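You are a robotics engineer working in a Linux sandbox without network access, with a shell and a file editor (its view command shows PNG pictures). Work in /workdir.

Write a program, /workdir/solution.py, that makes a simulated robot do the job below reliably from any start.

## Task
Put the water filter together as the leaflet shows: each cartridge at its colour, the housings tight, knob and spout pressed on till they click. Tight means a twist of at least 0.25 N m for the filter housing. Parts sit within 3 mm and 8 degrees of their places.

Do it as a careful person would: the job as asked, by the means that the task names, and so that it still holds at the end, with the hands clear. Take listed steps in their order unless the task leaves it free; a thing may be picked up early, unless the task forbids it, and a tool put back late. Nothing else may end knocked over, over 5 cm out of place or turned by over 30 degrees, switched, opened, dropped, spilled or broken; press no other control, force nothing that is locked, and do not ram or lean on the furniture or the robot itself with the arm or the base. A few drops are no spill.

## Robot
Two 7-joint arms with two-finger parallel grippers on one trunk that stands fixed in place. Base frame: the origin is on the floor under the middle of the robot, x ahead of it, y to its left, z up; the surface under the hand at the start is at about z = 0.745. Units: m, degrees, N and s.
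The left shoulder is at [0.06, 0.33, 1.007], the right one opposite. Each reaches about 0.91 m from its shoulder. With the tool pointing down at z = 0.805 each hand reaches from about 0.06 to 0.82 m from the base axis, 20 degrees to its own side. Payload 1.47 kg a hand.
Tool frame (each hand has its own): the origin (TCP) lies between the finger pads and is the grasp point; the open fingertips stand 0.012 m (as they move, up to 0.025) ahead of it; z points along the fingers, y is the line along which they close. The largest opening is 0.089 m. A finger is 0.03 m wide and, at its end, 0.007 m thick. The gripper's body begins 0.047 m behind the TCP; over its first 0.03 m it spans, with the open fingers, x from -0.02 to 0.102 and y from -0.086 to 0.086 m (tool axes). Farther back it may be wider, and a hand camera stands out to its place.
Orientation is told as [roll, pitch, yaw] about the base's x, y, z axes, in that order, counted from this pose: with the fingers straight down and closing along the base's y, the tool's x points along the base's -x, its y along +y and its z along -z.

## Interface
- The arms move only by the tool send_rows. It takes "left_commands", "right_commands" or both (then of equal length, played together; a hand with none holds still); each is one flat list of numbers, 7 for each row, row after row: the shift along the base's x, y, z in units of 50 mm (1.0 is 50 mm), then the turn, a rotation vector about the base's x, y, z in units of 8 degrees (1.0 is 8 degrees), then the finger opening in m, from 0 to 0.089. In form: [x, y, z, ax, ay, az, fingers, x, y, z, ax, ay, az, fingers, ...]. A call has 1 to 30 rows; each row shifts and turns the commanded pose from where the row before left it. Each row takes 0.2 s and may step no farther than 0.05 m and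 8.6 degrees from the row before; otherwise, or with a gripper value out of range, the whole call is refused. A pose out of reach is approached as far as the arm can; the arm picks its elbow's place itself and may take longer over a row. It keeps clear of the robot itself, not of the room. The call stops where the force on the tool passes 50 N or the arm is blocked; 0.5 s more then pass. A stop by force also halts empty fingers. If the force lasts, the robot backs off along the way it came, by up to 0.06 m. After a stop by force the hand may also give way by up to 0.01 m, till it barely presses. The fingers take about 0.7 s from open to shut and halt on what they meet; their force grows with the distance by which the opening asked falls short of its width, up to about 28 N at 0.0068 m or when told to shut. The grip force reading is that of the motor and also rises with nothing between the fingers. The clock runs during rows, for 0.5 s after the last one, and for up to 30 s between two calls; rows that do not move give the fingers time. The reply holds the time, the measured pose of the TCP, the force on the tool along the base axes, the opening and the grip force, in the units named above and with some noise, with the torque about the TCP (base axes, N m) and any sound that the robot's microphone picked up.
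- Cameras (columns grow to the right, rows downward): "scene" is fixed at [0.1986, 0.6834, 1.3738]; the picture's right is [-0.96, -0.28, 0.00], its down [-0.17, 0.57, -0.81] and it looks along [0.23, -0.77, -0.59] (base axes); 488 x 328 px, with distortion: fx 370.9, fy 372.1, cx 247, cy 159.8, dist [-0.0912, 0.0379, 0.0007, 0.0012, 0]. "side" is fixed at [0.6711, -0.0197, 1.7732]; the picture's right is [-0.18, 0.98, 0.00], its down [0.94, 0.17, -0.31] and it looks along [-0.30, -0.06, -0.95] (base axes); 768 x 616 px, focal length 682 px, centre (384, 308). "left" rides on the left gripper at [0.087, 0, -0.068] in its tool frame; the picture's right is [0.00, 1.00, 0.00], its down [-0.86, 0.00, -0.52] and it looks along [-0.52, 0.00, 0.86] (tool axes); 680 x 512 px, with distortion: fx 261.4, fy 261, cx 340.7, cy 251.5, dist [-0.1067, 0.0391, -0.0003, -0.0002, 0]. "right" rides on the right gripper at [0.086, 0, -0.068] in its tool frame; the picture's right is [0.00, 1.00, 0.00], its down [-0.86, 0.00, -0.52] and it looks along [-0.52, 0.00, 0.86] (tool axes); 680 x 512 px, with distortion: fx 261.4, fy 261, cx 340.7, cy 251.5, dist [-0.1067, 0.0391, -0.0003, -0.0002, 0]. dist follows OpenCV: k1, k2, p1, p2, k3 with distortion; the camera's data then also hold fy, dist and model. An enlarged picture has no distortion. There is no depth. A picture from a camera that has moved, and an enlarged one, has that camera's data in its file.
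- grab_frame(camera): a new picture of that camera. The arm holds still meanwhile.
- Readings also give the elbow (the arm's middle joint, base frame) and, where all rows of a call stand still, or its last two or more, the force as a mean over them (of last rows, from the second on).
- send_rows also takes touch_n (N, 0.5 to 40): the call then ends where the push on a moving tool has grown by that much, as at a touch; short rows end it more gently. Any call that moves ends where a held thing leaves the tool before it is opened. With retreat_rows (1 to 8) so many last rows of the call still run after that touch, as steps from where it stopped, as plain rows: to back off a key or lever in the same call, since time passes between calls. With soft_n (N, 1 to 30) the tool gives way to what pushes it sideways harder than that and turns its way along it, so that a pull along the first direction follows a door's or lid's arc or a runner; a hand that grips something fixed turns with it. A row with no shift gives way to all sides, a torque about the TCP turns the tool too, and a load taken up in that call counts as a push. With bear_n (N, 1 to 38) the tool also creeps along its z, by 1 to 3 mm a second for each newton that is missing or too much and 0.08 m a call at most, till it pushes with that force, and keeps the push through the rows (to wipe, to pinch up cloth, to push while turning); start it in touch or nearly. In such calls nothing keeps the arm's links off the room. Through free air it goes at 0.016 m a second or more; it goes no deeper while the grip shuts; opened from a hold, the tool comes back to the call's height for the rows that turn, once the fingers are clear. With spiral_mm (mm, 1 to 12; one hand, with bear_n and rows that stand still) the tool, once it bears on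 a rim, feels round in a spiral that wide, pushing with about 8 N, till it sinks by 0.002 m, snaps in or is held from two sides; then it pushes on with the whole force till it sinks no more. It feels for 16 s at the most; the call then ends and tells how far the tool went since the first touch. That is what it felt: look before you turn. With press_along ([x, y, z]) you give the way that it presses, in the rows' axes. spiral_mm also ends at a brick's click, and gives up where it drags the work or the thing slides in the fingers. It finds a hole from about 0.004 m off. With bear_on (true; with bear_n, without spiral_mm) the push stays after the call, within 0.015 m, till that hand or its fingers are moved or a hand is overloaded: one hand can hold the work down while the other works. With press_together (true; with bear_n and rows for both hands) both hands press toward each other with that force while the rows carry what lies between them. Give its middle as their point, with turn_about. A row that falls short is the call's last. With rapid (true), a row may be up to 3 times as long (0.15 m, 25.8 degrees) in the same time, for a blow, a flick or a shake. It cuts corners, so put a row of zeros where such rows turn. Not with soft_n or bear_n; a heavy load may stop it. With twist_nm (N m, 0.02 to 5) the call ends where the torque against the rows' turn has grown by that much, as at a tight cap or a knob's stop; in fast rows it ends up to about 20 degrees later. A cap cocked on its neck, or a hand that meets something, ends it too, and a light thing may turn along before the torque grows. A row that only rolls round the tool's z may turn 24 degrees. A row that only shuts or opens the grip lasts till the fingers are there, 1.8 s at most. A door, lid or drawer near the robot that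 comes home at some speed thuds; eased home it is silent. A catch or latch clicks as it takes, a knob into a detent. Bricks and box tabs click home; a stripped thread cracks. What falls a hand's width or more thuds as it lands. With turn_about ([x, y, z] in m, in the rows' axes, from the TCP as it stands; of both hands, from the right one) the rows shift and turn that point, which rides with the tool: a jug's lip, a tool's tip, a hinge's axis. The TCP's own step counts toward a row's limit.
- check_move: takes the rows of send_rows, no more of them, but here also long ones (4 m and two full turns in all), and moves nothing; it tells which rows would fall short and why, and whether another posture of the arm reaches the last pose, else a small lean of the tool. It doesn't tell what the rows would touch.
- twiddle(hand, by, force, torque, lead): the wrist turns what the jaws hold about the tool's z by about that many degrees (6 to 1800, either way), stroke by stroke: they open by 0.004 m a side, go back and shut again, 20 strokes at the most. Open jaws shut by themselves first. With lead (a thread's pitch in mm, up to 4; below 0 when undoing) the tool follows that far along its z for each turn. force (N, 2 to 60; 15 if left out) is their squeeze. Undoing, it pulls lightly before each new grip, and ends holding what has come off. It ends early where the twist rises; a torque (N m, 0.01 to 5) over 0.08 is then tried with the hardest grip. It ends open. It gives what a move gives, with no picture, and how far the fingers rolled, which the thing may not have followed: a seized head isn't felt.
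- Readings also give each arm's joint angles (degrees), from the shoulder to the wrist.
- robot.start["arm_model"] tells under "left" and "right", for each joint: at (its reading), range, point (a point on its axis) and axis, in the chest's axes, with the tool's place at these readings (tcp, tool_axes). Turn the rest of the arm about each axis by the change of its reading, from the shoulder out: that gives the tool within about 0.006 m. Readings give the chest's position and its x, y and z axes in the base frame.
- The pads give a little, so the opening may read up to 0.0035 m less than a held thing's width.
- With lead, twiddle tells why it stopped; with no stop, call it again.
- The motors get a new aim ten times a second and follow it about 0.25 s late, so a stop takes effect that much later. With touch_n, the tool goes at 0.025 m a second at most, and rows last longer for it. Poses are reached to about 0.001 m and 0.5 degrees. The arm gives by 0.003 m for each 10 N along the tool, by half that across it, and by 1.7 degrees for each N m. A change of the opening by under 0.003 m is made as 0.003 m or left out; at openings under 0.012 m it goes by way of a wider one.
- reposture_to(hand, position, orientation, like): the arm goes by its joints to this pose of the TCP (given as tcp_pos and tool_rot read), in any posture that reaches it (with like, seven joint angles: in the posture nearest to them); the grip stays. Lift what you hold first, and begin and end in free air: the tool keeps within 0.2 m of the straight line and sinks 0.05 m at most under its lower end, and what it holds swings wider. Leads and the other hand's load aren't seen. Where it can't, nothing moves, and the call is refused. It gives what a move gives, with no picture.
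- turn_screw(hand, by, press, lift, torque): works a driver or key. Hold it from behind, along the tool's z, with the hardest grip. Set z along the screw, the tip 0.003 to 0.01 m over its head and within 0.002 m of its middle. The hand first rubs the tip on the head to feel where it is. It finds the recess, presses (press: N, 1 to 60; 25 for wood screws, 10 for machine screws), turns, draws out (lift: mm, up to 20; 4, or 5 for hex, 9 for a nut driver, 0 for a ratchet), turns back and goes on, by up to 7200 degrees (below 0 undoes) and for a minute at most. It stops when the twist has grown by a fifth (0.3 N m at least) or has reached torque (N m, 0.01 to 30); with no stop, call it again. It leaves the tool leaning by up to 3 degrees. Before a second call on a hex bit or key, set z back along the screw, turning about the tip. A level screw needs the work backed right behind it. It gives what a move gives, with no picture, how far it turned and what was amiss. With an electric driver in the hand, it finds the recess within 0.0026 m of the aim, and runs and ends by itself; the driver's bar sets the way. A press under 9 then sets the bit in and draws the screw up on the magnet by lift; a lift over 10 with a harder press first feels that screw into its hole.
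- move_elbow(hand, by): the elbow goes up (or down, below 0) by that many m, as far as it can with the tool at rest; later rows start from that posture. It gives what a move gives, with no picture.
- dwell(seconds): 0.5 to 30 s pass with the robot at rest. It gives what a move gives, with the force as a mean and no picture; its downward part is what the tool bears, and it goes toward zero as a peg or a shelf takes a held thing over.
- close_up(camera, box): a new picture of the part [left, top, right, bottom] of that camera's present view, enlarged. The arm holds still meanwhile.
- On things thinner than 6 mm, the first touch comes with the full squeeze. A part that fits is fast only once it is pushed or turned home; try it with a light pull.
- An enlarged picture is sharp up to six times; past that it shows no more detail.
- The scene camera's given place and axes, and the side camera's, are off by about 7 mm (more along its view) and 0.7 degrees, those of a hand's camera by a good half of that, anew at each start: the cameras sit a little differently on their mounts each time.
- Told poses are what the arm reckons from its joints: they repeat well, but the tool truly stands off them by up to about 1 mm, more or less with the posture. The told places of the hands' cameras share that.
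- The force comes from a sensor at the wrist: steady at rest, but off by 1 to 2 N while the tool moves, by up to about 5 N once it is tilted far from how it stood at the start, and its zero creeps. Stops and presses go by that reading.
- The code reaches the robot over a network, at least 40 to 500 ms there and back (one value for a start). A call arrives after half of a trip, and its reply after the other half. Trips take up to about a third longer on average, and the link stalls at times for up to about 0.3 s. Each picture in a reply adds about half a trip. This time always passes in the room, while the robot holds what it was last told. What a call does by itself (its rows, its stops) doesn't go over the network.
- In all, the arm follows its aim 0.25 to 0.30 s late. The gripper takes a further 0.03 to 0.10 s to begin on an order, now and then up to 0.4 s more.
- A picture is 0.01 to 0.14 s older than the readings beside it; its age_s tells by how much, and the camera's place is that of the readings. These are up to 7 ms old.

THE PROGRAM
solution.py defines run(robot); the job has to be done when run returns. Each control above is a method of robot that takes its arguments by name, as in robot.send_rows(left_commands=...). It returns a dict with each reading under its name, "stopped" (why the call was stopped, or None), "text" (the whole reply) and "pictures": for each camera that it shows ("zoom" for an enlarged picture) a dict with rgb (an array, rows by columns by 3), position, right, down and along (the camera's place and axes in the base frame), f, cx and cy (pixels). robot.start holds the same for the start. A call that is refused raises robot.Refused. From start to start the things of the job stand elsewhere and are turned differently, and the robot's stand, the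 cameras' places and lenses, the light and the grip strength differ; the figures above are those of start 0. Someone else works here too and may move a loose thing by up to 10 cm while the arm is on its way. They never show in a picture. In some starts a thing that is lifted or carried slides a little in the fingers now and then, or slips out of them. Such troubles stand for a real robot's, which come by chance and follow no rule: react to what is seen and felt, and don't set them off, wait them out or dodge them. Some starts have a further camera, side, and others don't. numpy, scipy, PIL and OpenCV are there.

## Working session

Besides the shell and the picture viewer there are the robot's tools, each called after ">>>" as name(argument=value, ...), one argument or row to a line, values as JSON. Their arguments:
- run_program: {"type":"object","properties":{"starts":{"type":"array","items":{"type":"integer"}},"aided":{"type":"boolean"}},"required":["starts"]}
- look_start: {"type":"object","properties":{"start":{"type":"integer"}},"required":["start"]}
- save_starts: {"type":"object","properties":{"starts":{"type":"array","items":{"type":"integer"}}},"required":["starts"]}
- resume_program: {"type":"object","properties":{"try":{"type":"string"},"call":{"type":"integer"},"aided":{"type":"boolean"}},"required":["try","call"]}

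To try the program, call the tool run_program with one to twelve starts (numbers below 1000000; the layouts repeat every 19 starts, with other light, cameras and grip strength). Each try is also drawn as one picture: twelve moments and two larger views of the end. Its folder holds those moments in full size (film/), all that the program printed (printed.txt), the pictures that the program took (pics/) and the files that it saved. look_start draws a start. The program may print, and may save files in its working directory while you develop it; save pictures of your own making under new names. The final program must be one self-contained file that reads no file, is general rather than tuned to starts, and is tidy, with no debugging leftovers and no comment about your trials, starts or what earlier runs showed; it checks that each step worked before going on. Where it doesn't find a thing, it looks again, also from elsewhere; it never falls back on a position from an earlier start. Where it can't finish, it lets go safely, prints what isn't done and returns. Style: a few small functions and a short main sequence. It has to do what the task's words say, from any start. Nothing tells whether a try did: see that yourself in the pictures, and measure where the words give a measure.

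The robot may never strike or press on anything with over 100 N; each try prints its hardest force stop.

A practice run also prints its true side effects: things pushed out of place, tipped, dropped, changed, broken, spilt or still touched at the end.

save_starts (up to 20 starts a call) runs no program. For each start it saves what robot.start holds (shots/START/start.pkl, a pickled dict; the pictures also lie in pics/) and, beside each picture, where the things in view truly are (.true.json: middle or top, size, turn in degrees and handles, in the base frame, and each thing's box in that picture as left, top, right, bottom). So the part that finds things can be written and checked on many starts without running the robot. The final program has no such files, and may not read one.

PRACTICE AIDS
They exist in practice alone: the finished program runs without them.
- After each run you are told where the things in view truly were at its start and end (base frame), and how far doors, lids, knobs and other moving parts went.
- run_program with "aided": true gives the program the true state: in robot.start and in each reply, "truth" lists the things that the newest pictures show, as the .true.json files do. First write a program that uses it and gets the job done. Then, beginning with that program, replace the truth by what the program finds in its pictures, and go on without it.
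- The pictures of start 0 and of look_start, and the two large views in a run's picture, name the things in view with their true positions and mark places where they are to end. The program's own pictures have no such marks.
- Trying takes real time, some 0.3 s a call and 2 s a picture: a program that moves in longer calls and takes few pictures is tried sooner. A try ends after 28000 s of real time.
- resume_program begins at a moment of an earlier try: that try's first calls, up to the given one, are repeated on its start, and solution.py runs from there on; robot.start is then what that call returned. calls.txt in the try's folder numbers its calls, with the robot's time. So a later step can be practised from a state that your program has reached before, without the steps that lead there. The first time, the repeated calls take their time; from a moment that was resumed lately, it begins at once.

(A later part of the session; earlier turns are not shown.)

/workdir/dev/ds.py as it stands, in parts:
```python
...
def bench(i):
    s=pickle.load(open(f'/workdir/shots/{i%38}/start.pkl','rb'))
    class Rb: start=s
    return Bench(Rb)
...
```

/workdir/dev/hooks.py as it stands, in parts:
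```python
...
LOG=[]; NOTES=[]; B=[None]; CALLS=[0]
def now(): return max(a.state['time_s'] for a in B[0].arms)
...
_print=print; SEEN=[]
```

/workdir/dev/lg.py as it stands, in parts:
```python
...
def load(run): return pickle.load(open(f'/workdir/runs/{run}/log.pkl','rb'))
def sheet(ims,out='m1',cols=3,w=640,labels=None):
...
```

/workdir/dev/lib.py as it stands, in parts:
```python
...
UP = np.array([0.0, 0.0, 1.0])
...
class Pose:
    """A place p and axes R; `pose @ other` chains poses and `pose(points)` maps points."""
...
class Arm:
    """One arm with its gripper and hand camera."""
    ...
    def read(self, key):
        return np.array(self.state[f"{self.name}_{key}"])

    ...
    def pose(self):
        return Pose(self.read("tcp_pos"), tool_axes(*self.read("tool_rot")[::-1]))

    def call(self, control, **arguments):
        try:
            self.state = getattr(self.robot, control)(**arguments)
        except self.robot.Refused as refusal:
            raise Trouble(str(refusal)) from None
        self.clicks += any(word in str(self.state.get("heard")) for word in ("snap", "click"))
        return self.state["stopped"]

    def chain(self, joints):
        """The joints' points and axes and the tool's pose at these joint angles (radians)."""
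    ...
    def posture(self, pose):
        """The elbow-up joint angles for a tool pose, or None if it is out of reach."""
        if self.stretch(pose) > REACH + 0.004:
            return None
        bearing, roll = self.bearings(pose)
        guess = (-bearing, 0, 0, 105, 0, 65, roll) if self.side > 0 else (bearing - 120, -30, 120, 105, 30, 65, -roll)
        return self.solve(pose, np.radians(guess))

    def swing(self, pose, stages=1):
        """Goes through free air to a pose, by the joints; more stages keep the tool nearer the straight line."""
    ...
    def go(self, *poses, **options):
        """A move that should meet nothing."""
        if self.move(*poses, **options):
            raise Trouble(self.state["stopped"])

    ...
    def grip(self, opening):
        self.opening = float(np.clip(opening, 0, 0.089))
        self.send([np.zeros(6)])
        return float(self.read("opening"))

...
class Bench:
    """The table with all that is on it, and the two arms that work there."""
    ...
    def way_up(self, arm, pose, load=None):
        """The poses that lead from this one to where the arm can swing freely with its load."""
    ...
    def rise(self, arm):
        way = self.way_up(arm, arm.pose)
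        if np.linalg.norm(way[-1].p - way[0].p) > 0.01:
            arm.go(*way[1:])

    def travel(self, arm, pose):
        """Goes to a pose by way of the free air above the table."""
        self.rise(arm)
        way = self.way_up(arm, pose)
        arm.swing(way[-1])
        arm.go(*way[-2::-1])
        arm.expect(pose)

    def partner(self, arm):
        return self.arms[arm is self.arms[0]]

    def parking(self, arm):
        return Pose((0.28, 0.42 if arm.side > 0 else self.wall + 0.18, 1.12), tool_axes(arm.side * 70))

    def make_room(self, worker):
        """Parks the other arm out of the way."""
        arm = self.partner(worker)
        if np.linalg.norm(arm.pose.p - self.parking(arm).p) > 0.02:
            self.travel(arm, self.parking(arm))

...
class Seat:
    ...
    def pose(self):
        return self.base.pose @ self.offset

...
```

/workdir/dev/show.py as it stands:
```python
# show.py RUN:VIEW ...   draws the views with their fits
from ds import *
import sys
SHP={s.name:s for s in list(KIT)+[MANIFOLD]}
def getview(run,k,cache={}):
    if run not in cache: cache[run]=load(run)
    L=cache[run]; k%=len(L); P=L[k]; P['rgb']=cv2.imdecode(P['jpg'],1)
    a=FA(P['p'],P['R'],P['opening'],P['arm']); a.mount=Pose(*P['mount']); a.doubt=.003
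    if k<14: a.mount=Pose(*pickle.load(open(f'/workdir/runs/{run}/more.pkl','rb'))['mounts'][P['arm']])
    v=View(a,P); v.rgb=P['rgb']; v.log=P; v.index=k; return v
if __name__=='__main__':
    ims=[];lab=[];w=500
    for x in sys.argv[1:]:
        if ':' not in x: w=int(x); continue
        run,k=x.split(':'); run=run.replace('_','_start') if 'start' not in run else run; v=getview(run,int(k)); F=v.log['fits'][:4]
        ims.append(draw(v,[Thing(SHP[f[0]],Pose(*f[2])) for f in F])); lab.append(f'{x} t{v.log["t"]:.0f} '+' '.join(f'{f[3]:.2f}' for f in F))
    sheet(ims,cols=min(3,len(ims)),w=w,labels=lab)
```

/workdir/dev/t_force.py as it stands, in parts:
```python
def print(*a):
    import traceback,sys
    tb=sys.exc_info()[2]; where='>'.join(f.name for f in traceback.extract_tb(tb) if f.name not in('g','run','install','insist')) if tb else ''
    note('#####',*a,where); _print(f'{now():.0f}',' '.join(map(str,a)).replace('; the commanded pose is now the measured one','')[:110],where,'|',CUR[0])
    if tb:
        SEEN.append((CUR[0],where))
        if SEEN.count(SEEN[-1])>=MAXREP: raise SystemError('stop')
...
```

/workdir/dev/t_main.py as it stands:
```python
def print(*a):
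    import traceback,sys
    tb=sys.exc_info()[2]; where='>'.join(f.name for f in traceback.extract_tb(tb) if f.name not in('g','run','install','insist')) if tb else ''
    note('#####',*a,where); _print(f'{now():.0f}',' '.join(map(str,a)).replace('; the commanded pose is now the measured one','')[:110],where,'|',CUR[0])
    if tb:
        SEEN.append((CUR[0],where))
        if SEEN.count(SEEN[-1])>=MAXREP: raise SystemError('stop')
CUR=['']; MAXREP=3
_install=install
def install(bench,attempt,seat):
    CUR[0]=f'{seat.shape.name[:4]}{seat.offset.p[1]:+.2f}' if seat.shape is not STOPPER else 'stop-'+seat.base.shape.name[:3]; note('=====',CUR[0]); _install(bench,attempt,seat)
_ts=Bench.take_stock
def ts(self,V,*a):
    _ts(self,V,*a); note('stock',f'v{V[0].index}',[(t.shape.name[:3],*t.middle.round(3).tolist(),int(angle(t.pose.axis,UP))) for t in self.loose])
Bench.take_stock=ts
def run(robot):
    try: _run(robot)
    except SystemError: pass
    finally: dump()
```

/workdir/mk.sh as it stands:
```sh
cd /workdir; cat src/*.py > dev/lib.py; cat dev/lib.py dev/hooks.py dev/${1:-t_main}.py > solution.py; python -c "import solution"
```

```bash
cd /workdir/dev && python - <<'E'
from show import *
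import glob,os
for run in ('032_start47','029_start47','032_start2','032_start13','028_start56','029_start8'):
    L=load(run); print(run,' '.join(f"{k}{P['arm'][0]}:{np.median(cv2.imdecode(P['jpg'],1)):.0f}" for k,P in enumerate(L[:80])))
ims=[cv2.imdecode(load('032_start47')[k]['jpg'],1) for k in (0,2,37,38,39,71)]
sheet(ims,w=500)
E
```

```text
032_start47 0l:81 1r:72 2l:93 3r:70 4l:64 5r:68 6l:110 7l:90 8l:86 9l:100 10r:95 11r:71 12r:85 13r:91 14r:105 15r:89 16l:68 17l:75 18l:72 19l:63 20l:81 21l:88 22l:97 23l:65 24l:86 25l:89 26l:101 27l:93 28l:75 29l:72 30l:80 31l:80 32l:89 33l:81 34l:85 35l:79 36l:70 37l:83 38l:3 39l:85 40r:75 41l:81 42r:80 43l:63 44r:64 45l:99 46l:103 47l:101 48l:92 49l:98 50l:96 51r:107 52r:82 53l:116 54l:107 55l:6 56l:7 57r:5 58l:86 59r:75 60l:72 61r:67 62l:98 63l:95 64r:98 65r:80 66l:117 67l:104 68l:111 69l:97 70l:4 71l:6 72l:5 73l:6 74l:7
029_start47 0l:81 1r:72 2l:93 3r:70 4l:64 5r:68 6l:110 7l:90 8l:86 9l:100 10r:96 11r:71 12r:85 13r:91 14r:105 15r:89 16l:68 17l:91 18r:69 19l:92 20r:72 21l:62 22r:64 23l:87 24l:73 25l:80 26l:80 27r:104 28r:84 29l:91 30l:82 31l:61 32l:78 33l:80 34l:67 35l:91 36l:84 37l:94 38l:38 39l:86 40l:93 41l:103 42l:88 43r:81 44l:94 45r:75 46l:66 47r:67 48r:100 49r:84 50l:103 51l:105 52l:91 53r:72 54l:87 55r:77 56l:64 57r:66 58r:104 59r:87 60l:106 61l:95 62l:87 63r:78 64l:89 65r:72 66l:65 67r:66 68r:101 69r:84 70l:109 71l:109 72l:87 73r:73 74l:85 75r:72 76l:58 77r:64 78r:105 79r:80
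032_start2 0l:86 1r:78 2l:102 3r:98 4l:74 5r:77 6l:137 7l:119 8l:100 9l:127 10r:120 11r:84 12r:114 13r:127 14l:118 15l:126 16l:92 17l:111 18l:112 19l:75 20l:107 21l:113 22l:9 23r:91 24r:106 25r:114 26r:108 27l:104 28l:98 29l:108 30l:102 31l:100 32l:102 33l:105 34l:100 35l:94 36l:90 37l:101 38l:89 39r:82 40l:94 41r:76 42l:70 43r:76 44l:114 45l:122 46l:110 47l:117 48l:119 49l:112 50l:133 51l:133 52l:97 53l:109 54l:98 55l:101 56l:99 57l:109 58l:91 59r:81 60l:93 61r:93 62l:74 63r:84 64l:111 65l:126 66l:138 67l:136 68l:103 69l:122 70l:105 71l:96 72l:102 73l:103 74l:89 75r:87 76l:94 77r:86 78l:74 79r:81
032_start13 0l:86 1r:89 2l:89 3r:90 4l:67 5r:76 6l:116 7l:80 8l:82 9l:95 10r:117 11r:78 12r:83 13r:105 14l:127 15l:108 16l:68 17l:81 18l:82 19l:84 20r:66 21r:113 22r:97 23r:62 24r:95 25r:92 26l:110 27l:79 28l:86 29l:79 30l:90 31l:84 32l:83 33l:79 34l:76 35l:75 36l:78 37l:88 38l:98 39l:93 40r:88 41l:84 42r:92 43l:66 44r:74 45l:89 46l:83 47l:95 48l:98 49l:118 50l:116 51l:119 52l:101 53l:68 54l:87 55l:79 56l:68 57l:96 58r:91 59l:82 60r:95 61l:73 62r:68 63l:117 64l:109 65l:114 66l:112 67l:91 68l:91 69l:69 70l:82 71l:82 72l:99 73l:84 74r:93 75l:78 76r:87 77l:78 78r:76 79l:121
028_start56 0l:101 1r:72 2l:69 3r:59 4l:110 5l:100 6l:90 7l:103 8r:103 9r:74 10r:80 11r:96 12l:80 13l:84 14l:81 15l:77 16l:93 17l:103 18r:70 19r:85 20r:88 21l:109 22l:105 23l:102 24l:106 25l:82 26l:99 27l:94 28l:88 29l:87 30l:90 31l:89 32l:93 33l:89 34l:92 35l:86 36l:88 37r:84 38l:68 39r:67 40l:77 41l:95 42l:95 43l:6 44l:85 45l:88 46l:92 47r:95 48r:104 49r:109 50r:113 51r:107 52l:87 53r:68 54l:40 55l:82 56l:88 57l:103 58l:91 59r:71 60l:65 61l:90 62l:98 63r:70 64l:36 65l:58 66l:59 67l:59 68l:80 69r:77 70r:64 71r:70 72r:61
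029_start8 0l:99 1r:60 2l:95 3r:73 4l:81 5r:50 6l:109 7l:94 8l:78 9l:106 10r:96 11r:55 12r:71 13r:87 14l:114 15l:115 16r:61 17l:97 18r:58 19l:104 20r:66 21l:74 22r:48 23r:70 24r:67 25l:93 26l:83 27l:115 28l:100 29l:83 30l:73 31l:66 32l:93 33l:96 34r:57 35r:81 36r:87 37r:90 38r:60 39r:68 40r:75 41r:73 42r:71 43l:105 44l:93 45r:62 46l:91 47r:64 48l:80 49r:47 50l:128 51l:107 52l:113 53l:109 54l:3 55r:39 56r:80 57r:83 58r:76 59l:90 60l:79 61l:74 62l:81 63l:36 64l:63 65l:64 66l:69 67l:3 68l:87 69r:66 70l:105 71r:67 72l:78 73r:47 74l:109 75l:96 76l:110 77l:104 78l:122 79l:97
```

View /workdir/view/m1.png

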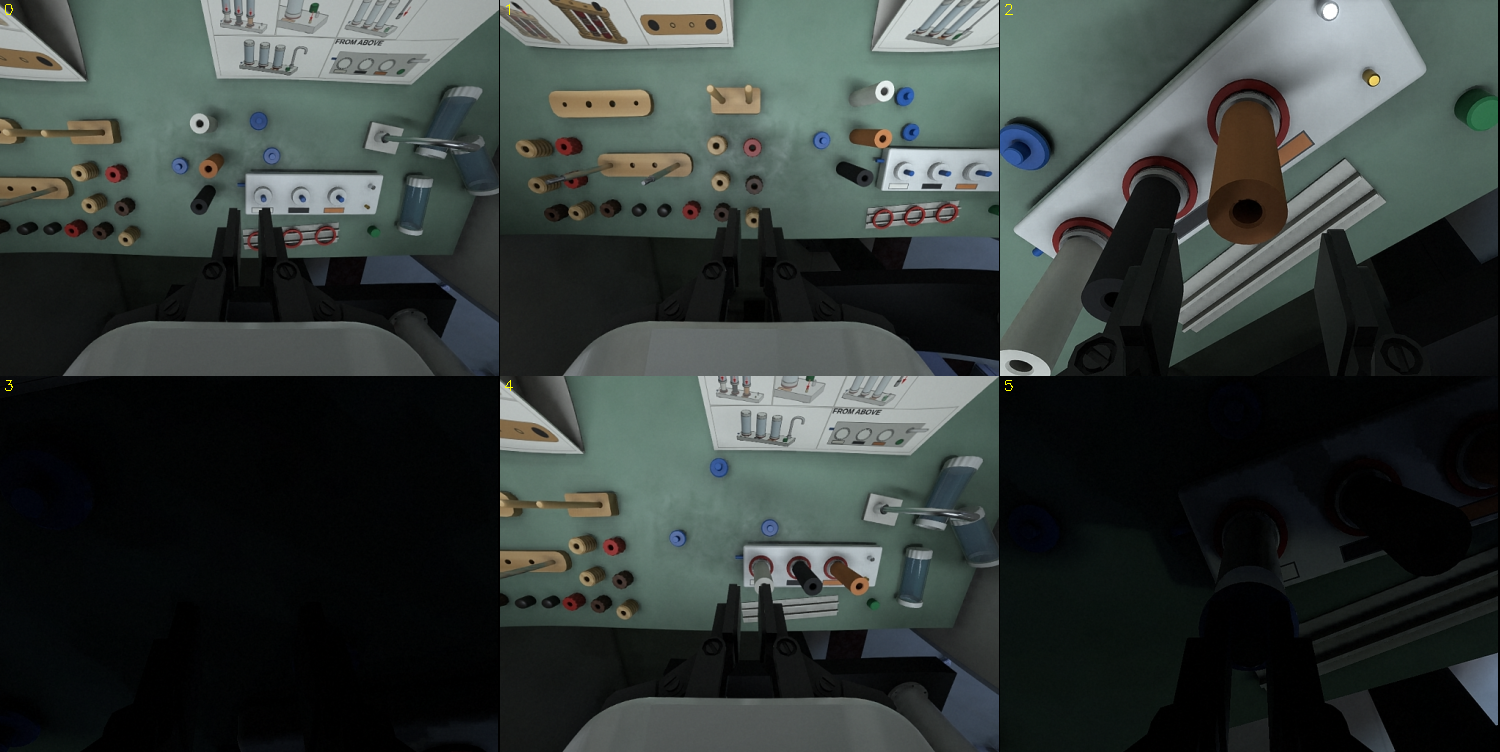

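```bash
cd /workdir/dev && cat > t_dark.py <<'E'
from show import *
import glob,os,sys
for run in sorted(os.path.basename(r) for r in glob.glob('../runs/0*') if os.path.exists(r+'/log.pkl') and os.path.basename(r)>sys.argv[1]):
    L=load(run); b=bench(int(run.split('start')[1])%19); A={a.name:a for a in b.arms}; out=[]
    for k,P in enumerate(L):
        if 'jpg' not in P: continue
        m=np.median(cv2.imdecode(P['jpg'],1))
        if m<42:
            a=A[P['arm']]; q=a.posture(Pose(P['p'],P['R'])); e=a.chain(q)[0] if q is not None else np.zeros((7,3))
            out.append(f"  {k}{P['arm'][0]} t{P['t']:.0f} med {m:.0f} tcp {P['p'].round(2)} elbow {e[3].round(2)} wrist {e[5].round(2)}")
    print(run,len(L),len(out)); 
    if out: print('\n'.join(out[:9]))
E
python t_dark.py 020
```

```text
021_start16 1 0
024_start39 0 0
024_start42 70 4
  13l t133 med 6 tcp [0.58 0.14 0.85] elbow [0.22 0.27 1.25] wrist [0.51 0.17 1.1 ]
  14l t137 med 7 tcp [0.58 0.14 0.85] elbow [0.21 0.27 1.26] wrist [0.5  0.17 1.09]
  15l t148 med 6 tcp [0.58 0.14 0.86] elbow [0.21 0.28 1.26] wrist [0.5  0.17 1.11]
  31l t330 med 6 tcp [0.59 0.23 0.9 ] elbow [0.19 0.3  1.27] wrist [0.52 0.24 1.15]
024_start44 56 1
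  39l t454 med 6 tcp [0.54 0.35 0.83] elbow [0.18 0.33 1.28] wrist [0.46 0.34 1.07]
024_start46 61 3
  28l t321 med 30 tcp [0.38 0.26 0.9 ] elbow [-0.01  0.34  1.3 ] wrist [0.3  0.28 1.15]
  37l t456 med 6 tcp [0.61 0.33 0.83] elbow [0.2  0.33 1.27] wrist [0.48 0.33 1.05]
  46l t587 med 41 tcp [0.42 0.09 1.13] elbow [0.   0.34 1.3 ] wrist [0.34 0.27 1.31]
024_start47 0 0
024_start51 69 1
  31l t385 med 3 tcp [0.68 0.19 0.83] elbow [0.28 0.28 1.2 ] wrist [0.6  0.21 1.07]
024_start52 32 2
  21r t236 med 40 tcp [0.33 0.07 0.82] elbow [ 0.01 -0.14  1.23] wrist [0.26 0.04 1.06]
  26r t289 med 41 tcp [0.33 0.07 0.82] elbow [ 0.   -0.14  1.23] wrist [0.26 0.04 1.07]
024_start55 64 0
024_start56 0 0
026_start39 24 0
026_start47 0 0
026_start52 0 0
026_start56 22 0
028_start16 68 0
028_start2 94 1
  18l t182 med 9 tcp [0.58 0.11 0.86] elbow [0.21 0.27 1.26] wrist [0.5  0.14 1.1 ]
028_start39 72 12
  12l t118 med 7 tcp [ 0.45 -0.02  0.82] elbow [0.17 0.23 1.26] wrist [0.39 0.03 1.07]
  13l t135 med 4 tcp [0.58 0.19 0.85] elbow [0.21 0.29 1.26] wrist [0.51 0.21 1.1 ]
  14l t139 med 4 tcp [0.58 0.19 0.85] elbow [0.21 0.29 1.26] wrist [0.51 0.21 1.1 ]
  15l t143 med 4 tcp [0.58 0.19 0.85] elbow [0.2  0.29 1.26] wrist [0.5  0.21 1.1 ]
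  16l t154 med 5 tcp [0.58 0.19 0.86] elbow [0.2  0.29 1.27] wrist [0.5  0.21 1.11]
  17l t163 med 10 tcp [0.45 0.07 0.82] elbow [0.16 0.26 1.28] wrist [0.39 0.11 1.06]
  38l t419 med 3 tcp [0.68 0.08 0.83] elbow [0.3  0.23 1.16] wrist [0.61 0.11 1.07]
  42l t460 med 3 tcp [0.74 0.26 0.83] elbow [0.32 0.3  1.15] wrist [0.66 0.27 1.07]
  43l t477 med 5 tcp [ 0.58 -0.    0.94] elbow [0.22 0.23 1.24] wrist [0.51 0.04 1.19]
028_start47 55 2
  35l t376 med 5 tcp [0.59 0.36 0.83] elbow [0.21 0.34 1.26] wrist [0.51 0.35 1.07]
  40l t432 med 3 tcp [0.69 0.18 0.83] elbow [0.29 0.28 1.19] wrist [0.61 0.2  1.07]
028_start52 45 1
  34l t430 med 5 tcp [0.66 0.28 0.83] elbow [0.27 0.31 1.22] wrist [0.58 0.29 1.07]
028_start56 73 3
  43l t552 med 6 tcp [0.81 0.37 0.83] elbow [0.34 0.34 1.12] wrist [0.68 0.36 1.05]
  54l t836 med 40 tcp [0.42 0.09 1.13] elbow [-0.    0.34  1.3 ] wrist [0.34 0.27 1.3 ]
  64l t1255 med 36 tcp [ 0.43 -0.11  0.82] elbow [0.21 0.16 1.2 ] wrist [ 0.42 -0.09  1.08]
029_start13 190 9
  68l t692 med 3 tcp [0.67 0.19 0.83] elbow [0.28 0.28 1.2 ] wrist [0.6  0.21 1.07]
  99l t996 med 3 tcp [0.64 0.3  0.83] elbow [0.26 0.32 1.23] wrist [0.57 0.31 1.07]
  100l t1014 med 5 tcp [0.52 0.08 0.94] elbow [0.16 0.28 1.28] wrist [0.46 0.12 1.19]
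  101l t1018 med 5 tcp [0.52 0.08 0.94] elbow [0.16 0.28 1.28] wrist [0.46 0.12 1.19]
  102l t1032 med 6 tcp [0.52 0.08 0.95] elbow [0.16 0.28 1.28] wrist [0.46 0.12 1.19]
  103l t1041 med 11 tcp [0.43 0.23 0.83] elbow [0.1  0.32 1.3 ] wrist [0.36 0.25 1.07]
  128l t1464 med 41 tcp [0.42 0.14 1.16] elbow [-0.    0.33  1.3 ] wrist [0.34 0.31 1.34]
  150l t1959 med 40 tcp [ 0.35 -0.13  1.01] elbow [0.14 0.19 1.26] wrist [ 0.31 -0.12  1.26]
  161l t2087 med 35 tcp [ 0.35 -0.13  0.82] elbow [0.16 0.16 1.23] wrist [ 0.32 -0.12  1.08]
029_start47 82 1
  38l t369 med 38 tcp [0.41 0.19 0.82] elbow [0.16 0.3  1.29] wrist [0.43 0.21 1.08]
029_start52 180 1
  140l t1641 med 41 tcp [0.42 0.14 1.16] elbow [-0.01  0.33  1.3 ] wrist [0.34 0.31 1.34]
029_start8 267 15
  54l t509 med 3 tcp [0.55 0.22 0.83] elbow [0.2  0.28 1.27] wrist [0.48 0.18 1.08]
  55r t532 med 39 tcp [0.42 0.06 1.15] elbow [ 0.01 -0.21  1.27] wrist [ 0.34 -0.12  1.32]
  63l t626 med 36 tcp [0.37 0.26 0.9 ] elbow [-0.01  0.34  1.3 ] wrist [0.3  0.28 1.15]
  67l t672 med 3 tcp [0.62 0.33 0.83] elbow [0.23 0.33 1.25] wrist [0.54 0.33 1.08]
  82l t807 med 3 tcp [0.64 0.3  0.83] elbow [0.25 0.32 1.23] wrist [0.57 0.3  1.07]
  83l t823 med 4 tcp [0.52 0.12 0.94] elbow [0.15 0.29 1.29] wrist [0.45 0.15 1.19]
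  84l t828 med 5 tcp [0.52 0.12 0.94] elbow [0.15 0.29 1.29] wrist [0.46 0.15 1.19]
  85l t841 med 5 tcp [0.52 0.12 0.95] elbow [0.14 0.29 1.29] wrist [0.45 0.16 1.19]
  102l t1007 med 2 tcp [0.63 0.16 0.83] elbow [0.26 0.27 1.22] wrist [0.56 0.18 1.07]
032_start13 123 2
  88l t932 med 40 tcp [0.42 0.14 1.16] elbow [-0.01  0.33  1.3 ] wrist [0.34 0.31 1.34]
  93l t1132 med 37 tcp [0.42 0.14 1.16] elbow [-0.    0.33  1.3 ] wrist [0.34 0.31 1.34]
032_start2 160 1
  22l t208 med 9 tcp [0.58 0.11 0.86] elbow [0.21 0.27 1.26] wrist [0.5  0.14 1.1 ]
032_start47 75 9
  38l t400 med 3 tcp [0.69 0.18 0.83] elbow [0.29 0.28 1.19] wrist [0.61 0.2  1.07]
  55l t563 med 6 tcp [0.59 0.36 0.83] elbow [0.21 0.34 1.26] wrist [0.51 0.36 1.07]
  56l t591 med 7 tcp [0.61 0.22 1.09] elbow [0.13 0.31 1.3 ] wrist [0.47 0.24 1.31]
  57r t589 med 5 tcp [ 0.61 -0.18  1.09] elbow [ 0.12 -0.19  1.26] wrist [ 0.47 -0.18  1.31]
  70l t708 med 4 tcp [0.73 0.26 0.83] elbow [0.28 0.31 1.2 ] wrist [0.6  0.28 1.05]
  71l t724 med 6 tcp [0.53 0.17 0.94] elbow [0.1  0.32 1.3 ] wrist [0.41 0.21 1.17]
  72l t729 med 5 tcp [0.52 0.17 0.94] elbow [0.1  0.32 1.3 ] wrist [0.41 0.21 1.17]
  73l t734 med 6 tcp [0.53 0.17 0.95] elbow [0.11 0.31 1.3 ] wrist [0.43 0.2  1.18]
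  74l t738 med 7 tcp [0.52 0.17 0.94] elbow [0.12 0.31 1.3 ] wrist [0.43 0.2  1.18]
```

```bash
cd /workdir && cat dev/mkres.py; grep -n "close_up" runs/032_start47/calls.txt | sed -n '30,36p;55,75p' | cut -c1-120
```

```text
# mkres.py RUN BODY : builds solution.py = lib + hooks + state of RUN + BODY
import sys,pickle,numpy as np,glob
runs=sys.argv[1].split(',')
S={}
for run in runs:
    m=pickle.load(open(f'/workdir/runs/{run}/more.pkl','rb'))
    S[run]=dict(mounts={k:(v[0].tolist(),v[1].tolist()) for k,v in m['mounts'].items()},manifold=(m['manifold'][0].tolist(),m['manifold'][1].tolist()))
src=''.join(open(f).read() for f in sorted(glob.glob('/workdir/src/*.py')))
open('/workdir/dev/lib.py','w').write(src)
open('/workdir/solution.py','w').write(src+open('/workdir/dev/hooks.py').read()+f'\nSTATE={S[runs[0]]!r}\n'+'''
def restore(robot):
    robot.start['pictures']={n:robot.grab_frame(camera=n)['pictures'][n] for n in('left','right')}
    b=Bench(robot); b.manifold=Thing(MANIFOLD,Pose(*STATE['manifold'])); b.wall=-.42
    for a in b.arms: a.mount=Pose(*STATE['mounts'][a.name]); a.doubt=.003; a.opening=float(a.read('opening'))
    b.clutter=b.manifold.pose(grid((-0.05, 0.05), (-0.195, 0.125), (-0.028, 0), step=0.005))
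    return b
'''+open(f'/workdir/dev/{sys.argv[2]}.py').read())
211:211 354.1 s close_up
222:222 372.4 s close_up
230:230 386.8 s close_up
235:235 399.7 s close_up
270:270 460.6 s close_up
274:274 468.3 s close_up
278:278 479.2 s close_up
404:404 728.8 s close_up
409:409 733.7 s close_up
414:414 738.4 s close_up
```

```bash
cd /workdir && cat > solution.py <<'E'
import numpy as np
def run(robot):
    def show(r,tag):
        p=robot.grab_frame(camera='left')['pictures']['left']['rgb']
        print(tag,r['time_s'],r['left_tcp_pos'],r['left_tool_rot'],r['left_elbow'],r['left_joint angles'],r['stopped'],np.percentile(p,[50,80,95]))
    show(robot.start,'start')
    for by in(-0.015,-0.025,-0.03):
        r=robot.move_elbow(hand='left',by=by); show(r,by); print(r['text'][:300].replace('\n',' | '))
    o=r['left_opening']
    r=robot.send_rows(left_commands=[0,0,.1,0,0,0,o]*3+[0,0,-.1,0,0,0,o]*3+[0,0,0,0,0,0,o]*3); show(r,'rows')
    r=robot.send_rows(left_commands=[0,0,.5,0,0,0,o]*6+[0,0,0,0,0,0,o]*3); show(r,'rows')
E
```

```text
(no output)
```

>>> resume_program(
  try="032_start47",
  call=234,
)

```text
start 47: the program ran to its end; ended at 410 s after 11 calls; force stops 0; side effects: none; picture: runs/033_start47/film.png
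truly, at the start (base frame, m): seal ring middle [0.394, 0.177, 0.758], turned 5.0 degrees; sediment cartridge middle [0.678, 0.288, 0.792], turned 4.0 degrees; cartridge stopper middle [0.611, 0.151, 0.757], turned -123.0 degrees; seal ring middle [0.401, 0.09, 0.758], turned 5.0 degrees; carbon cartridge middle [0.522, 0.299, 0.792], turned -158.0 degrees; cartridge stopper middle [0.587, 0.361, 0.757], turned -38.0 degrees; seal ring middle [0.409, 0.004, 0.758], turned 5.0 degrees; ceramic cartridge middle [0.598, 0.276, 0.792], turned -106.0 degrees; cartridge stopper middle [0.686, 0.182, 0.757], turned -43.0 degrees; filter housing middle [0.689, -0.229, 0.771], turned 75.0 degrees; filter housing middle [0.599, -0.325, 0.771], turned 127.0 degrees; filter housing middle [0.5, -0.208, 0.771], turned 93.0 degrees; swan spout middle [0.654, -0.12, 0.835], turned -99.0 degrees; tap knob middle [0.417, -0.129, 0.755], turned 125.0 degrees; brown studded roller middle [0.415, 0.585, 0.76], turned -90.0 degrees; red studded roller middle [0.42, 0.66, 0.76], turned -90.0 degrees
truly, at the end (base frame, m): seal ring middle [0.526, 0.17, 0.777], turned 1.0 degrees; sediment cartridge middle [0.525, 0.17, 0.834], turned -16.0 degrees; cartridge stopper middle [0.611, 0.151, 0.757], turned -123.0 degrees; seal ring middle [0.525, 0.085, 0.777], turned 9.0 degrees; carbon cartridge middle [0.525, 0.085, 0.834], turned 172.0 degrees; cartridge stopper middle [0.587, 0.361, 0.757], turned -38.0 degrees; seal ring middle [0.525, -0.001, 0.777], turned 12.0 degrees; ceramic cartridge middle [0.525, 0.0, 0.834], turned -137.0 degrees; cartridge stopper middle [0.737, 0.26, 0.758], turned -35.0 degrees; filter housing middle [0.689, -0.229, 0.771], turned 75.0 degrees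; filter housing middle [0.599, -0.325, 0.771], turned 127.0 degrees; filter housing middle [0.5, -0.208, 0.771], turned 93.0 degrees; swan spout middle [0.654, -0.12, 0.835], turned -99.0 degrees; tap knob middle [0.417, -0.129, 0.755], turned 125.0 degrees; leaflet middle [0.869, 0.06, 0.878], turned -90.0 degrees; spout stand middle [0.656, -0.106, 0.759], turned -99.0 degrees
start 399.6 [0.6851, 0.1825, 0.8271] [0.2, 0.1, 169.9] [0.2879, 0.276, 1.1901] [13.4, 41.9, -0.3, 80.2, 0.4, 57.9, 2.9] None [101. 123. 166.]
-0.015 401.2 [0.6856, 0.1825, 0.8269] [-0.1, 0.1, 170.0] [0.304, 0.3349, 1.1781] [-7.3, 46.0, 29.5, 79.1, -24.0, 61.0, 16.3] None [104. 126. 172.]
time_s: 401.2 | left_tcp_pos: [0.6856, 0.1825, 0.8269] | left_tool_rot: [-0.1, 0.1, 170.0] | left_wrist_force: [0.0, -0.4, -0.6] | left_wrist_torque: [0.06, 0.0, 0.0] | left_opening: 0.034 | left_grip_force: 0.0 | left_joint angles: [-7.3, 46.0, 29.5, 79.1, -24.0, 61.0, 16.3] | left_elbow: [0.304, 0.3349, 1.1781] | r
-0.025 402.7 [0.6851, 0.182, 0.8274] [-0.1, 0.0, 170.0] [0.3152, 0.374, 1.154] [-18.5, 53.3, 48.6, 77.8, -40.9, 67.0, 24.4] None [101. 123. 168.]
time_s: 402.7 | left_tcp_pos: [0.6851, 0.182, 0.8274] | left_tool_rot: [-0.1, 0.0, 170.0] | left_wrist_force: [-0.1, 0.0, -0.5] | left_wrist_torque: [0.0, -0.02, 0.0] | left_opening: 0.034 | left_grip_force: 0.2 | left_joint angles: [-18.5, 53.3, 48.6, 77.8, -40.9, 67.0, 24.4] | left_elbow: [0.3152, 0.374, 1.154] | r
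-0.03 404.1 [0.6851, 0.1823, 0.8275] [-0.1, 0.0, 170.0] [0.3239, 0.4021, 1.1241] [-25.1, 62.1, 64.1, 76.5, -55.7, 74.5, 30.1] None [102. 124. 169.]
time_s: 404.1 | left_tcp_pos: [0.6851, 0.1823, 0.8275] | left_tool_rot: [-0.1, 0.0, 170.0] | left_wrist_force: [-0.2, -0.3, -0.5] | left_wrist_torque: [0.04, -0.04, 0.0] | left_opening: 0.034 | left_grip_force: 0.2 | left_joint angles: [-25.1, 62.1, 64.1, 76.5, -55.7, 74.5, 30.1] | left_elbow: [0.3239, 0.4021, 1.12
rows 406.8 [0.6853, 0.1821, 0.8271] [-0.1, 0.0, 170.0] [0.325, 0.4029, 1.1209] [-25.3, 62.8, 65.0, 76.3, -56.6, 75.1, 30.3] None [112. 136. 185.]
rows 409.5 [0.6854, 0.1822, 0.9773] [-0.1, 0.0, 170.0] [0.3101, 0.372, 1.1642] [-20.7, 54.1, 69.5, 61.6, -49.5, 91.7, 24.8] None [ 99. 122. 160.]
```

```bash
cd /workdir && cat > solution.py <<'E'
import numpy as np
def run(robot):
    def show(r,tag):
        o=[]
        for k in range(2):
            o.append(np.percentile(robot.close_up(camera='left',box=[170,128,510,384])['pictures']['zoom']['rgb'],[50,80]).tolist())
            o.append(np.percentile(robot.grab_frame(camera='left')['pictures']['left']['rgb'],[50,80]).tolist())
        o.append(np.percentile(robot.grab_frame(camera='scene')['pictures']['scene']['rgb'],[50,80]).tolist())
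        print(tag,r['left_tcp_pos'],r['left_elbow'],o)
    show(robot.start,'start')
    for by in(-0.015,-0.025):
        r=robot.move_elbow(hand='left',by=by); show(r,by)
E
python - <<'E'
import cv2,glob,numpy as np
for f in sorted(glob.glob('/workdir/runs/032_start47/pics/*.png'))[36:44]: print(f[-20:],np.median(cv2.imread(f)))
print([int(np.median(cv2.imread(f))) for f in sorted(glob.glob('/workdir/runs/032_start47/film/*.png'))])
E
```

```text
47/pics/225_zoom.png 89.0
47/pics/231_zoom.png 81.0
47/pics/241_zoom.png 85.0
47/pics/246_zoom.png 79.0
47/pics/258_zoom.png 70.0
47/pics/267_zoom.png 83.0
47/pics/272_zoom.png 3.0
47/pics/289_left.png 85.0
[72, 74, 70, 68, 71, 70, 71, 71, 67, 73, 71, 71]
```

>>> resume_program(
  try="032_start47",
  call=234,
)

```text
start 47: the program ran to its end; ended at 405 s after 17 calls; force stops 0; side effects: none; picture: runs/034_start47/film.png
truly, at the start (base frame, m): seal ring middle [0.394, 0.177, 0.758], turned 5.0 degrees; sediment cartridge middle [0.678, 0.288, 0.792], turned 4.0 degrees; cartridge stopper middle [0.611, 0.151, 0.757], turned -123.0 degrees; seal ring middle [0.401, 0.09, 0.758], turned 5.0 degrees; carbon cartridge middle [0.522, 0.299, 0.792], turned -158.0 degrees; cartridge stopper middle [0.587, 0.361, 0.757], turned -38.0 degrees; seal ring middle [0.409, 0.004, 0.758], turned 5.0 degrees; ceramic cartridge middle [0.598, 0.276, 0.792], turned -106.0 degrees; cartridge stopper middle [0.686, 0.182, 0.757], turned -43.0 degrees; filter housing middle [0.689, -0.229, 0.771], turned 75.0 degrees; filter housing middle [0.599, -0.325, 0.771], turned 127.0 degrees; filter housing middle [0.5, -0.208, 0.771], turned 93.0 degrees; swan spout middle [0.654, -0.12, 0.835], turned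 -99.0 degrees; tap knob middle [0.417, -0.129, 0.755], turned 125.0 degrees; brown studded roller middle [0.415, 0.585, 0.76], turned -90.0 degrees; red studded roller middle [0.42, 0.66, 0.76], turned -90.0 degrees
truly, at the end (base frame, m): seal ring middle [0.526, 0.17, 0.777], turned 1.0 degrees; sediment cartridge middle [0.525, 0.17, 0.834], turned -16.0 degrees; cartridge stopper middle [0.611, 0.151, 0.757], turned -123.0 degrees; seal ring middle [0.525, 0.085, 0.777], turned 9.0 degrees; carbon cartridge middle [0.525, 0.085, 0.834], turned 172.0 degrees; cartridge stopper middle [0.587, 0.361, 0.757], turned -38.0 degrees; seal ring middle [0.525, -0.001, 0.777], turned 12.0 degrees; ceramic cartridge middle [0.525, 0.0, 0.834], turned -137.0 degrees; cartridge stopper middle [0.737, 0.26, 0.758], turned -35.0 degrees; filter housing middle [0.689, -0.229, 0.771], turned 75.0 degrees; filter housing middle [0.599, -0.325, 0.771], turned 127.0 degrees; filter housing middle [0.5, -0.208, 0.771], turned 93.0 degrees; swan spout middle [0.654, -0.12, 0.835], turned -99.0 degrees; tap knob middle [0.417, -0.129, 0.755], turned 125.0 degrees; leaflet middle [0.869, 0.06, 0.878], turned -90.0 degrees; spout stand middle [0.656, -0.106, 0.759], turned -99.0 degrees
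start [0.6851, 0.1825, 0.8271] [0.2879, 0.276, 1.1901] [[91.0, 109.0], [104.0, 126.0], [84.0, 102.0], [101.0, 123.0], [76.0, 118.0]]
-0.015 [0.6851, 0.1825, 0.8273] [0.304, 0.3359, 1.1781] [[86.0, 108.0], [109.0, 132.0], [95.0, 119.0], [98.0, 119.0], [77.0, 119.0]]
-0.025 [0.6853, 0.1824, 0.8272] [0.3152, 0.375, 1.154] [[87.0, 112.0], [100.0, 122.0], [90.0, 117.0], [99.0, 121.0], [77.0, 120.0]]
```

```bash
cd /workdir && python - <<'E'
import pickle
L=pickle.load(open('runs/032_start47/log.pkl','rb'))
P=[(L[k]['p'].tolist(),L[k]['R'].tolist()) for k in (56,38,73)]
open('solution.py','w').write(open('dev/lib.py').read()+f'''
def run(robot):
    b=Bench(robot); a=b.arms[0]; b.make_room(a); a.grip(.034)
    def show(tag):
        print(tag,a.pose.p,a.read('elbow'),[np.percentile(robot.close_up(camera='left',box=[170,128,510,384])['pictures']['zoom']['rgb'],[50,80]).tolist() for k in range(2)],np.median(robot.grab_frame(camera='scene')['pictures']['scene']['rgb']))
    for p,R in {P!r}:
        b.travel(a,Pose(p,R)); show('at')
        for by in(-.015,-.025):
            a.call('move_elbow',hand='left',by=by); show(by)
    b.rise(a)
''')
E
```

```text
(no output)
```

>>> run_program(
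  starts=[47],
)

```text
start 47: the program ran to its end; ended at 40 s after 45 calls; force stops 0; side effects: none; picture: runs/035_start47/film.png
truly, at the start (base frame, m): seal ring middle [0.394, 0.177, 0.758], turned 5.0 degrees; sediment cartridge middle [0.678, 0.288, 0.792], turned 4.0 degrees; cartridge stopper middle [0.611, 0.151, 0.757], turned -123.0 degrees; seal ring middle [0.401, 0.09, 0.758], turned 5.0 degrees; carbon cartridge middle [0.522, 0.299, 0.792], turned -158.0 degrees; cartridge stopper middle [0.587, 0.361, 0.757], turned -38.0 degrees; seal ring middle [0.409, 0.004, 0.758], turned 5.0 degrees; ceramic cartridge middle [0.598, 0.276, 0.792], turned -106.0 degrees; cartridge stopper middle [0.686, 0.182, 0.757], turned -43.0 degrees; filter housing middle [0.689, -0.229, 0.771], turned 75.0 degrees; filter housing middle [0.599, -0.325, 0.771], turned 127.0 degrees; filter housing middle [0.5, -0.208, 0.771], turned 93.0 degrees; swan spout middle [0.654, -0.12, 0.835], turned -99.0 degrees; tap knob middle [0.417, -0.129, 0.755], turned 125.0 degrees; brown studded roller middle [0.415, 0.585, 0.76], turned -90.0 degrees; red studded roller middle [0.42, 0.66, 0.76], turned -90.0 degrees
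truly, at the end (base frame, m): seal ring middle [0.394, 0.177, 0.758], turned 5.0 degrees; sediment cartridge middle [0.678, 0.288, 0.792], turned 4.0 degrees; cartridge stopper middle [0.611, 0.151, 0.757], turned -123.0 degrees; seal ring middle [0.401, 0.09, 0.758], turned 5.0 degrees; carbon cartridge middle [0.522, 0.299, 0.792], turned -158.0 degrees; cartridge stopper middle [0.587, 0.361, 0.757], turned -38.0 degrees; seal ring middle [0.409, 0.004, 0.758], turned 5.0 degrees; ceramic cartridge middle [0.598, 0.276, 0.792], turned -106.0 degrees; cartridge stopper middle [0.686, 0.182, 0.757], turned -43.0 degrees; filter housing middle [0.689, -0.229, 0.771], turned 75.0 degrees; filter housing middle [0.599, -0.325, 0.771], turned 127.0 degrees; filter housing middle [0.5, -0.208, 0.771], turned 93.0 degrees; swan spout middle [0.654, -0.12, 0.835], turned -99.0 degrees; tap knob middle [0.417, -0.129, 0.755], turned 125.0 degrees; seal rest middle [0.401, 0.09, 0.75], turned -85.0 degrees; leaflet middle [0.869, 0.06, 0.878], turned -90.0 degrees
at [0.6094 0.2182 1.0898] [0.1311 0.315  1.2959] [[99.0, 122.0], [101.0, 125.0]] 75.0
-0.015 [0.6091 0.2177 1.09  ] [0.1511 0.3782 1.2859] [[99.0, 122.0], [96.0, 119.0]] 76.0
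-0.025 [0.6091 0.2178 1.0901] [0.1779 0.4268 1.262 ] [[104.0, 128.0], [104.0, 128.0]] 78.0
at [0.6856 0.1828 0.8272] [0.2889 0.2779 1.1901] [[82.0, 103.0], [85.0, 105.0]] 76.0
-0.015 [0.6857 0.1829 0.8276] [0.304  0.337  1.1781] [[84.0, 106.0], [89.0, 112.0]] 76.0
-0.025 [0.6857 0.1831 0.8275] [0.314  0.3742 1.1562] [[82.0, 107.0], [78.0, 101.0]] 76.0
at [0.5281 0.1692 0.9455] [0.1141 0.312  1.2991] [[91.0, 138.0], [91.0, 137.0]] 75.0
-0.015 [0.5281 0.1687 0.9455] [0.144  0.386  1.2871] [[91.0, 139.0], [87.0, 132.0]] 77.0
-0.025 [0.5281 0.169  0.9454] [0.1669 0.431  1.2661] [[82.0, 125.0], [81.0, 125.0]] 78.0
```

```bash
cd /workdir && cat dev/t_main.py > dev/t_dk.py && cat >> dev/t_dk.py <<'E'
_look=Arm.look; DARK=[]
def look(self,zoom=2):
    v=_look(self,zoom); med=lambda: int(np.median(cv2.imdecode(LOG[-1]['jpg'],1)))
    if med()<20:
        o=[('first',med())]; DARK.append(1)
        def again(tag): v=_look(self,zoom); o.append((tag,med())); return v
        v=again('again')
        for c in('scene',self.name): o.append((c,int(np.median(self.robot.grab_frame(camera=c)['pictures'][c]['rgb']))))
        v=again('again')
        if med()<20: self.call('dwell',seconds=5); v=again('dwell')
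        for by in(-.015,-.025,-.03):
            if med()<20: self.call('move_elbow',hand=self.name,by=by); v=again(by)
        p=self.pose
        for d in(.02,.05,.1):
            if med()<20: self.go(p+d*UP); again(d); self.go(p); v=again('back')
        _print(now(),self.name,p.p,o)
    if len(DARK)>3 or now()>460: raise SystemError
    return v
Arm.look=look
E
sh mk.sh t_dk
```

```text
(no output)
```

>>> run_program(
  starts=[39,47],
)

```text
start 39: the program ran to its end; ended at 471 s after 278 calls; force stops 0; side effects: wf seal0 is still touched; picture: runs/036_start39/film.png
truly, at the start (base frame, m): seal ring middle [0.435, 0.148, 0.758], turned -1.0 degrees; sediment cartridge middle [0.666, 0.189, 0.792], turned -19.0 degrees; cartridge stopper middle [0.522, 0.366, 0.757], turned 63.0 degrees; seal ring middle [0.433, 0.061, 0.758], turned -1.0 degrees; carbon cartridge middle [0.559, 0.269, 0.792], turned 19.0 degrees; cartridge stopper middle [0.738, 0.265, 0.757], turned -8.0 degrees; seal ring middle [0.431, -0.026, 0.758], turned -1.0 degrees; ceramic cartridge middle [0.466, 0.243, 0.792], turned -128.0 degrees; cartridge stopper middle [0.683, 0.08, 0.757], turned 53.0 degrees; filter housing middle [0.752, -0.243, 0.771], turned -129.0 degrees; filter housing middle [0.656, -0.266, 0.771], turned 76.0 degrees; filter housing middle [0.493, -0.254, 0.771], turned -6.0 degrees; swan spout middle [0.677, -0.065, 0.835], turned -78.0 degrees; tap knob middle [0.456, -0.13, 0.755], turned -68.0 degrees; seal rest middle [0.433, 0.061, 0.75], turned -91.0 degrees; spout stand middle [0.674, -0.05, 0.759], turned -78.0 degrees
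truly, at the end (base frame, m): seal ring middle [0.573, 0.17, 0.828], turned 43.0 degrees; sediment cartridge middle [0.666, 0.189, 0.792], turned -19.0 degrees; cartridge stopper middle [0.522, 0.366, 0.757], turned 63.0 degrees; seal ring middle [0.426, 0.06, 0.758], turned -9.0 degrees; carbon cartridge middle [0.559, 0.269, 0.792], turned 19.0 degrees; cartridge stopper middle [0.738, 0.265, 0.757], turned -8.0 degrees; seal ring middle [0.415, -0.023, 0.758], turned -19.0 degrees; ceramic cartridge middle [0.466, 0.243, 0.792], turned -128.0 degrees; cartridge stopper middle [0.683, 0.08, 0.757], turned 53.0 degrees; filter housing middle [0.752, -0.243, 0.771], turned -129.0 degrees; filter housing middle [0.656, -0.266, 0.771], turned 76.0 degrees; filter housing middle [0.493, -0.254, 0.771], turned -6.0 degrees; swan spout middle [0.677, -0.065, 0.835], turned -78.0 degrees; tap knob middle [0.456, -0.13, 0.755], turned -68.0 degrees; seal rest middle [0.425, 0.059, 0.75], turned -94.0 degrees; spout stand middle [0.674, -0.05, 0.759], turned -78.0 degrees
161.5 left [ 0.4471 -0.0125  0.8189] [('first', 6), ('again', 6), ('scene', 82), ('left', 9), ('again', 7), ('dwell', 7), (-0.015, 7), (-0.025, 7), (-0.03, 6), (0.02, 8), ('back', 6), (0.05, 11), ('back', 6), (0.1, 11), ('back', 6)]
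171 Trouble with the ring: the fingers did not close on it take>pick_up>seize | ring+0.09
322.3 left [0.4475 0.0687 0.8188] [('first', 10), ('again', 10), ('scene', 80), ('left', 11), ('again', 12), ('dwell', 10), (-0.015, 8), (-0.025, 7), (-0.03, 9), (0.02, 13), ('back', 9), (0.05, 11), ('back', 10), (0.1, 11), ('back', 11)]
332 Trouble with the ring: stopped in row 2 (left hand): the held thing left the tool take>pick_up>rise>go | ring+0.09

start 47: the program ran to its end; ended at 480 s after 316 calls; force stops 0; side effects: none; picture: runs/036_start47/film.png
truly, at the start (base frame, m): seal ring middle [0.394, 0.177, 0.758], turned 5.0 degrees; sediment cartridge middle [0.678, 0.288, 0.792], turned 4.0 degrees; cartridge stopper middle [0.611, 0.151, 0.757], turned -123.0 degrees; seal ring middle [0.401, 0.09, 0.758], turned 5.0 degrees; carbon cartridge middle [0.522, 0.299, 0.792], turned -158.0 degrees; cartridge stopper middle [0.587, 0.361, 0.757], turned -38.0 degrees; seal ring middle [0.409, 0.004, 0.758], turned 5.0 degrees; ceramic cartridge middle [0.598, 0.276, 0.792], turned -106.0 degrees; cartridge stopper middle [0.686, 0.182, 0.757], turned -43.0 degrees; filter housing middle [0.689, -0.229, 0.771], turned 75.0 degrees; filter housing middle [0.599, -0.325, 0.771], turned 127.0 degrees; filter housing middle [0.5, -0.208, 0.771], turned 93.0 degrees; swan spout middle [0.654, -0.12, 0.835], turned -99.0 degrees; tap knob middle [0.417, -0.129, 0.755], turned 125.0 degrees; brown studded roller middle [0.415, 0.585, 0.76], turned -90.0 degrees; red studded roller middle [0.42, 0.66, 0.76], turned -90.0 degrees
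truly, at the end (base frame, m): seal ring middle [0.525, 0.171, 0.777], turned 4.0 degrees; sediment cartridge middle [0.525, 0.17, 0.834], turned -12.0 degrees; cartridge stopper middle [0.611, 0.151, 0.757], turned -123.0 degrees; seal ring middle [0.525, 0.085, 0.777], turned 10.0 degrees; carbon cartridge middle [0.525, 0.085, 0.834], turned 172.0 degrees; cartridge stopper middle [0.587, 0.361, 0.757], turned -38.0 degrees; seal ring middle [0.525, 0.001, 0.777], turned 14.0 degrees; ceramic cartridge middle [0.525, 0.0, 0.834], turned -140.0 degrees; cartridge stopper middle [0.525, 0.17, 0.886], turned -52.0 degrees; filter housing middle [0.689, -0.229, 0.771], turned 75.0 degrees; filter housing middle [0.599, -0.325, 0.771], turned 127.0 degrees; filter housing middle [0.5, -0.208, 0.771], turned 93.0 degrees; swan spout middle [0.654, -0.12, 0.835], turned -99.0 degrees; tap knob middle [0.417, -0.129, 0.755], turned 125.0 degrees; red studded roller middle [0.57, 0.515, 0.76], turned -90.0 degrees; wooden dowel middle [0.665, 0.523, 0.821], turned 0.0 degrees
416.9 left [0.6845 0.1819 0.8278] [('first', 3), ('again', 3), ('scene', 76), ('left', 5), ('again', 3), ('dwell', 3), (-0.015, 3), (-0.025, 3), (-0.03, 3), (0.02, 3), ('back', 2), (0.05, 4), ('back', 3), (0.1, 3), ('back', 3)]
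480.1 left [0.5864 0.3634 0.8276] [('first', 7), ('again', 5), ('scene', 77), ('left', 5), ('again', 6), ('dwell', 5), (-0.015, 6), (-0.025, 6), (-0.03, 5), (0.02, 6), ('back', 6), (0.05, 7), ('back', 7), (0.1, 7), ('back', 5)]
```

```bash
cd /workdir && cat dev/t_main.py > dev/t_dk.py && cat >> dev/t_dk.py <<'E'
_look=Arm.look; DARK=[]
def look(self,zoom=2):
    v=_look(self,zoom); med=lambda: int(np.median(cv2.imdecode(LOG[-1]['jpg'],1))); b=B[0]
    if med()<20:
        o=[('first',med())]; DARK.append(1)
        def again(tag): v=_look(self,zoom); o.append((tag,med())); return v
        for k in range(3): again('rep')
        c=b.partner(self).name; o.append((c,int(np.median(self.robot.grab_frame(camera=c)['pictures'][c]['rgb']))))
        v=again('again'); p=self.pose
        if med()<20: b.rise(self); again('top'); b.travel(self,p); v=again('back')
        if med()<20: b.rise(self); self.go(self.pose+(-.15,.1,.03)); again('aside'); b.travel(self,p); v=again('back')
        if med()<20: b.travel(self,b.parking(self)); again('park'); b.rise(self); self.swing(b.way_up(self,p)[-1]); again('top'); b.travel(self,p); v=again('back')
        _print(now(),self.name,p.p,o)
    if len(DARK)>3 or now()>520: raise SystemError
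    return v
Arm.look=look
E
sh mk.sh t_dk
```

```text
(no output)
```

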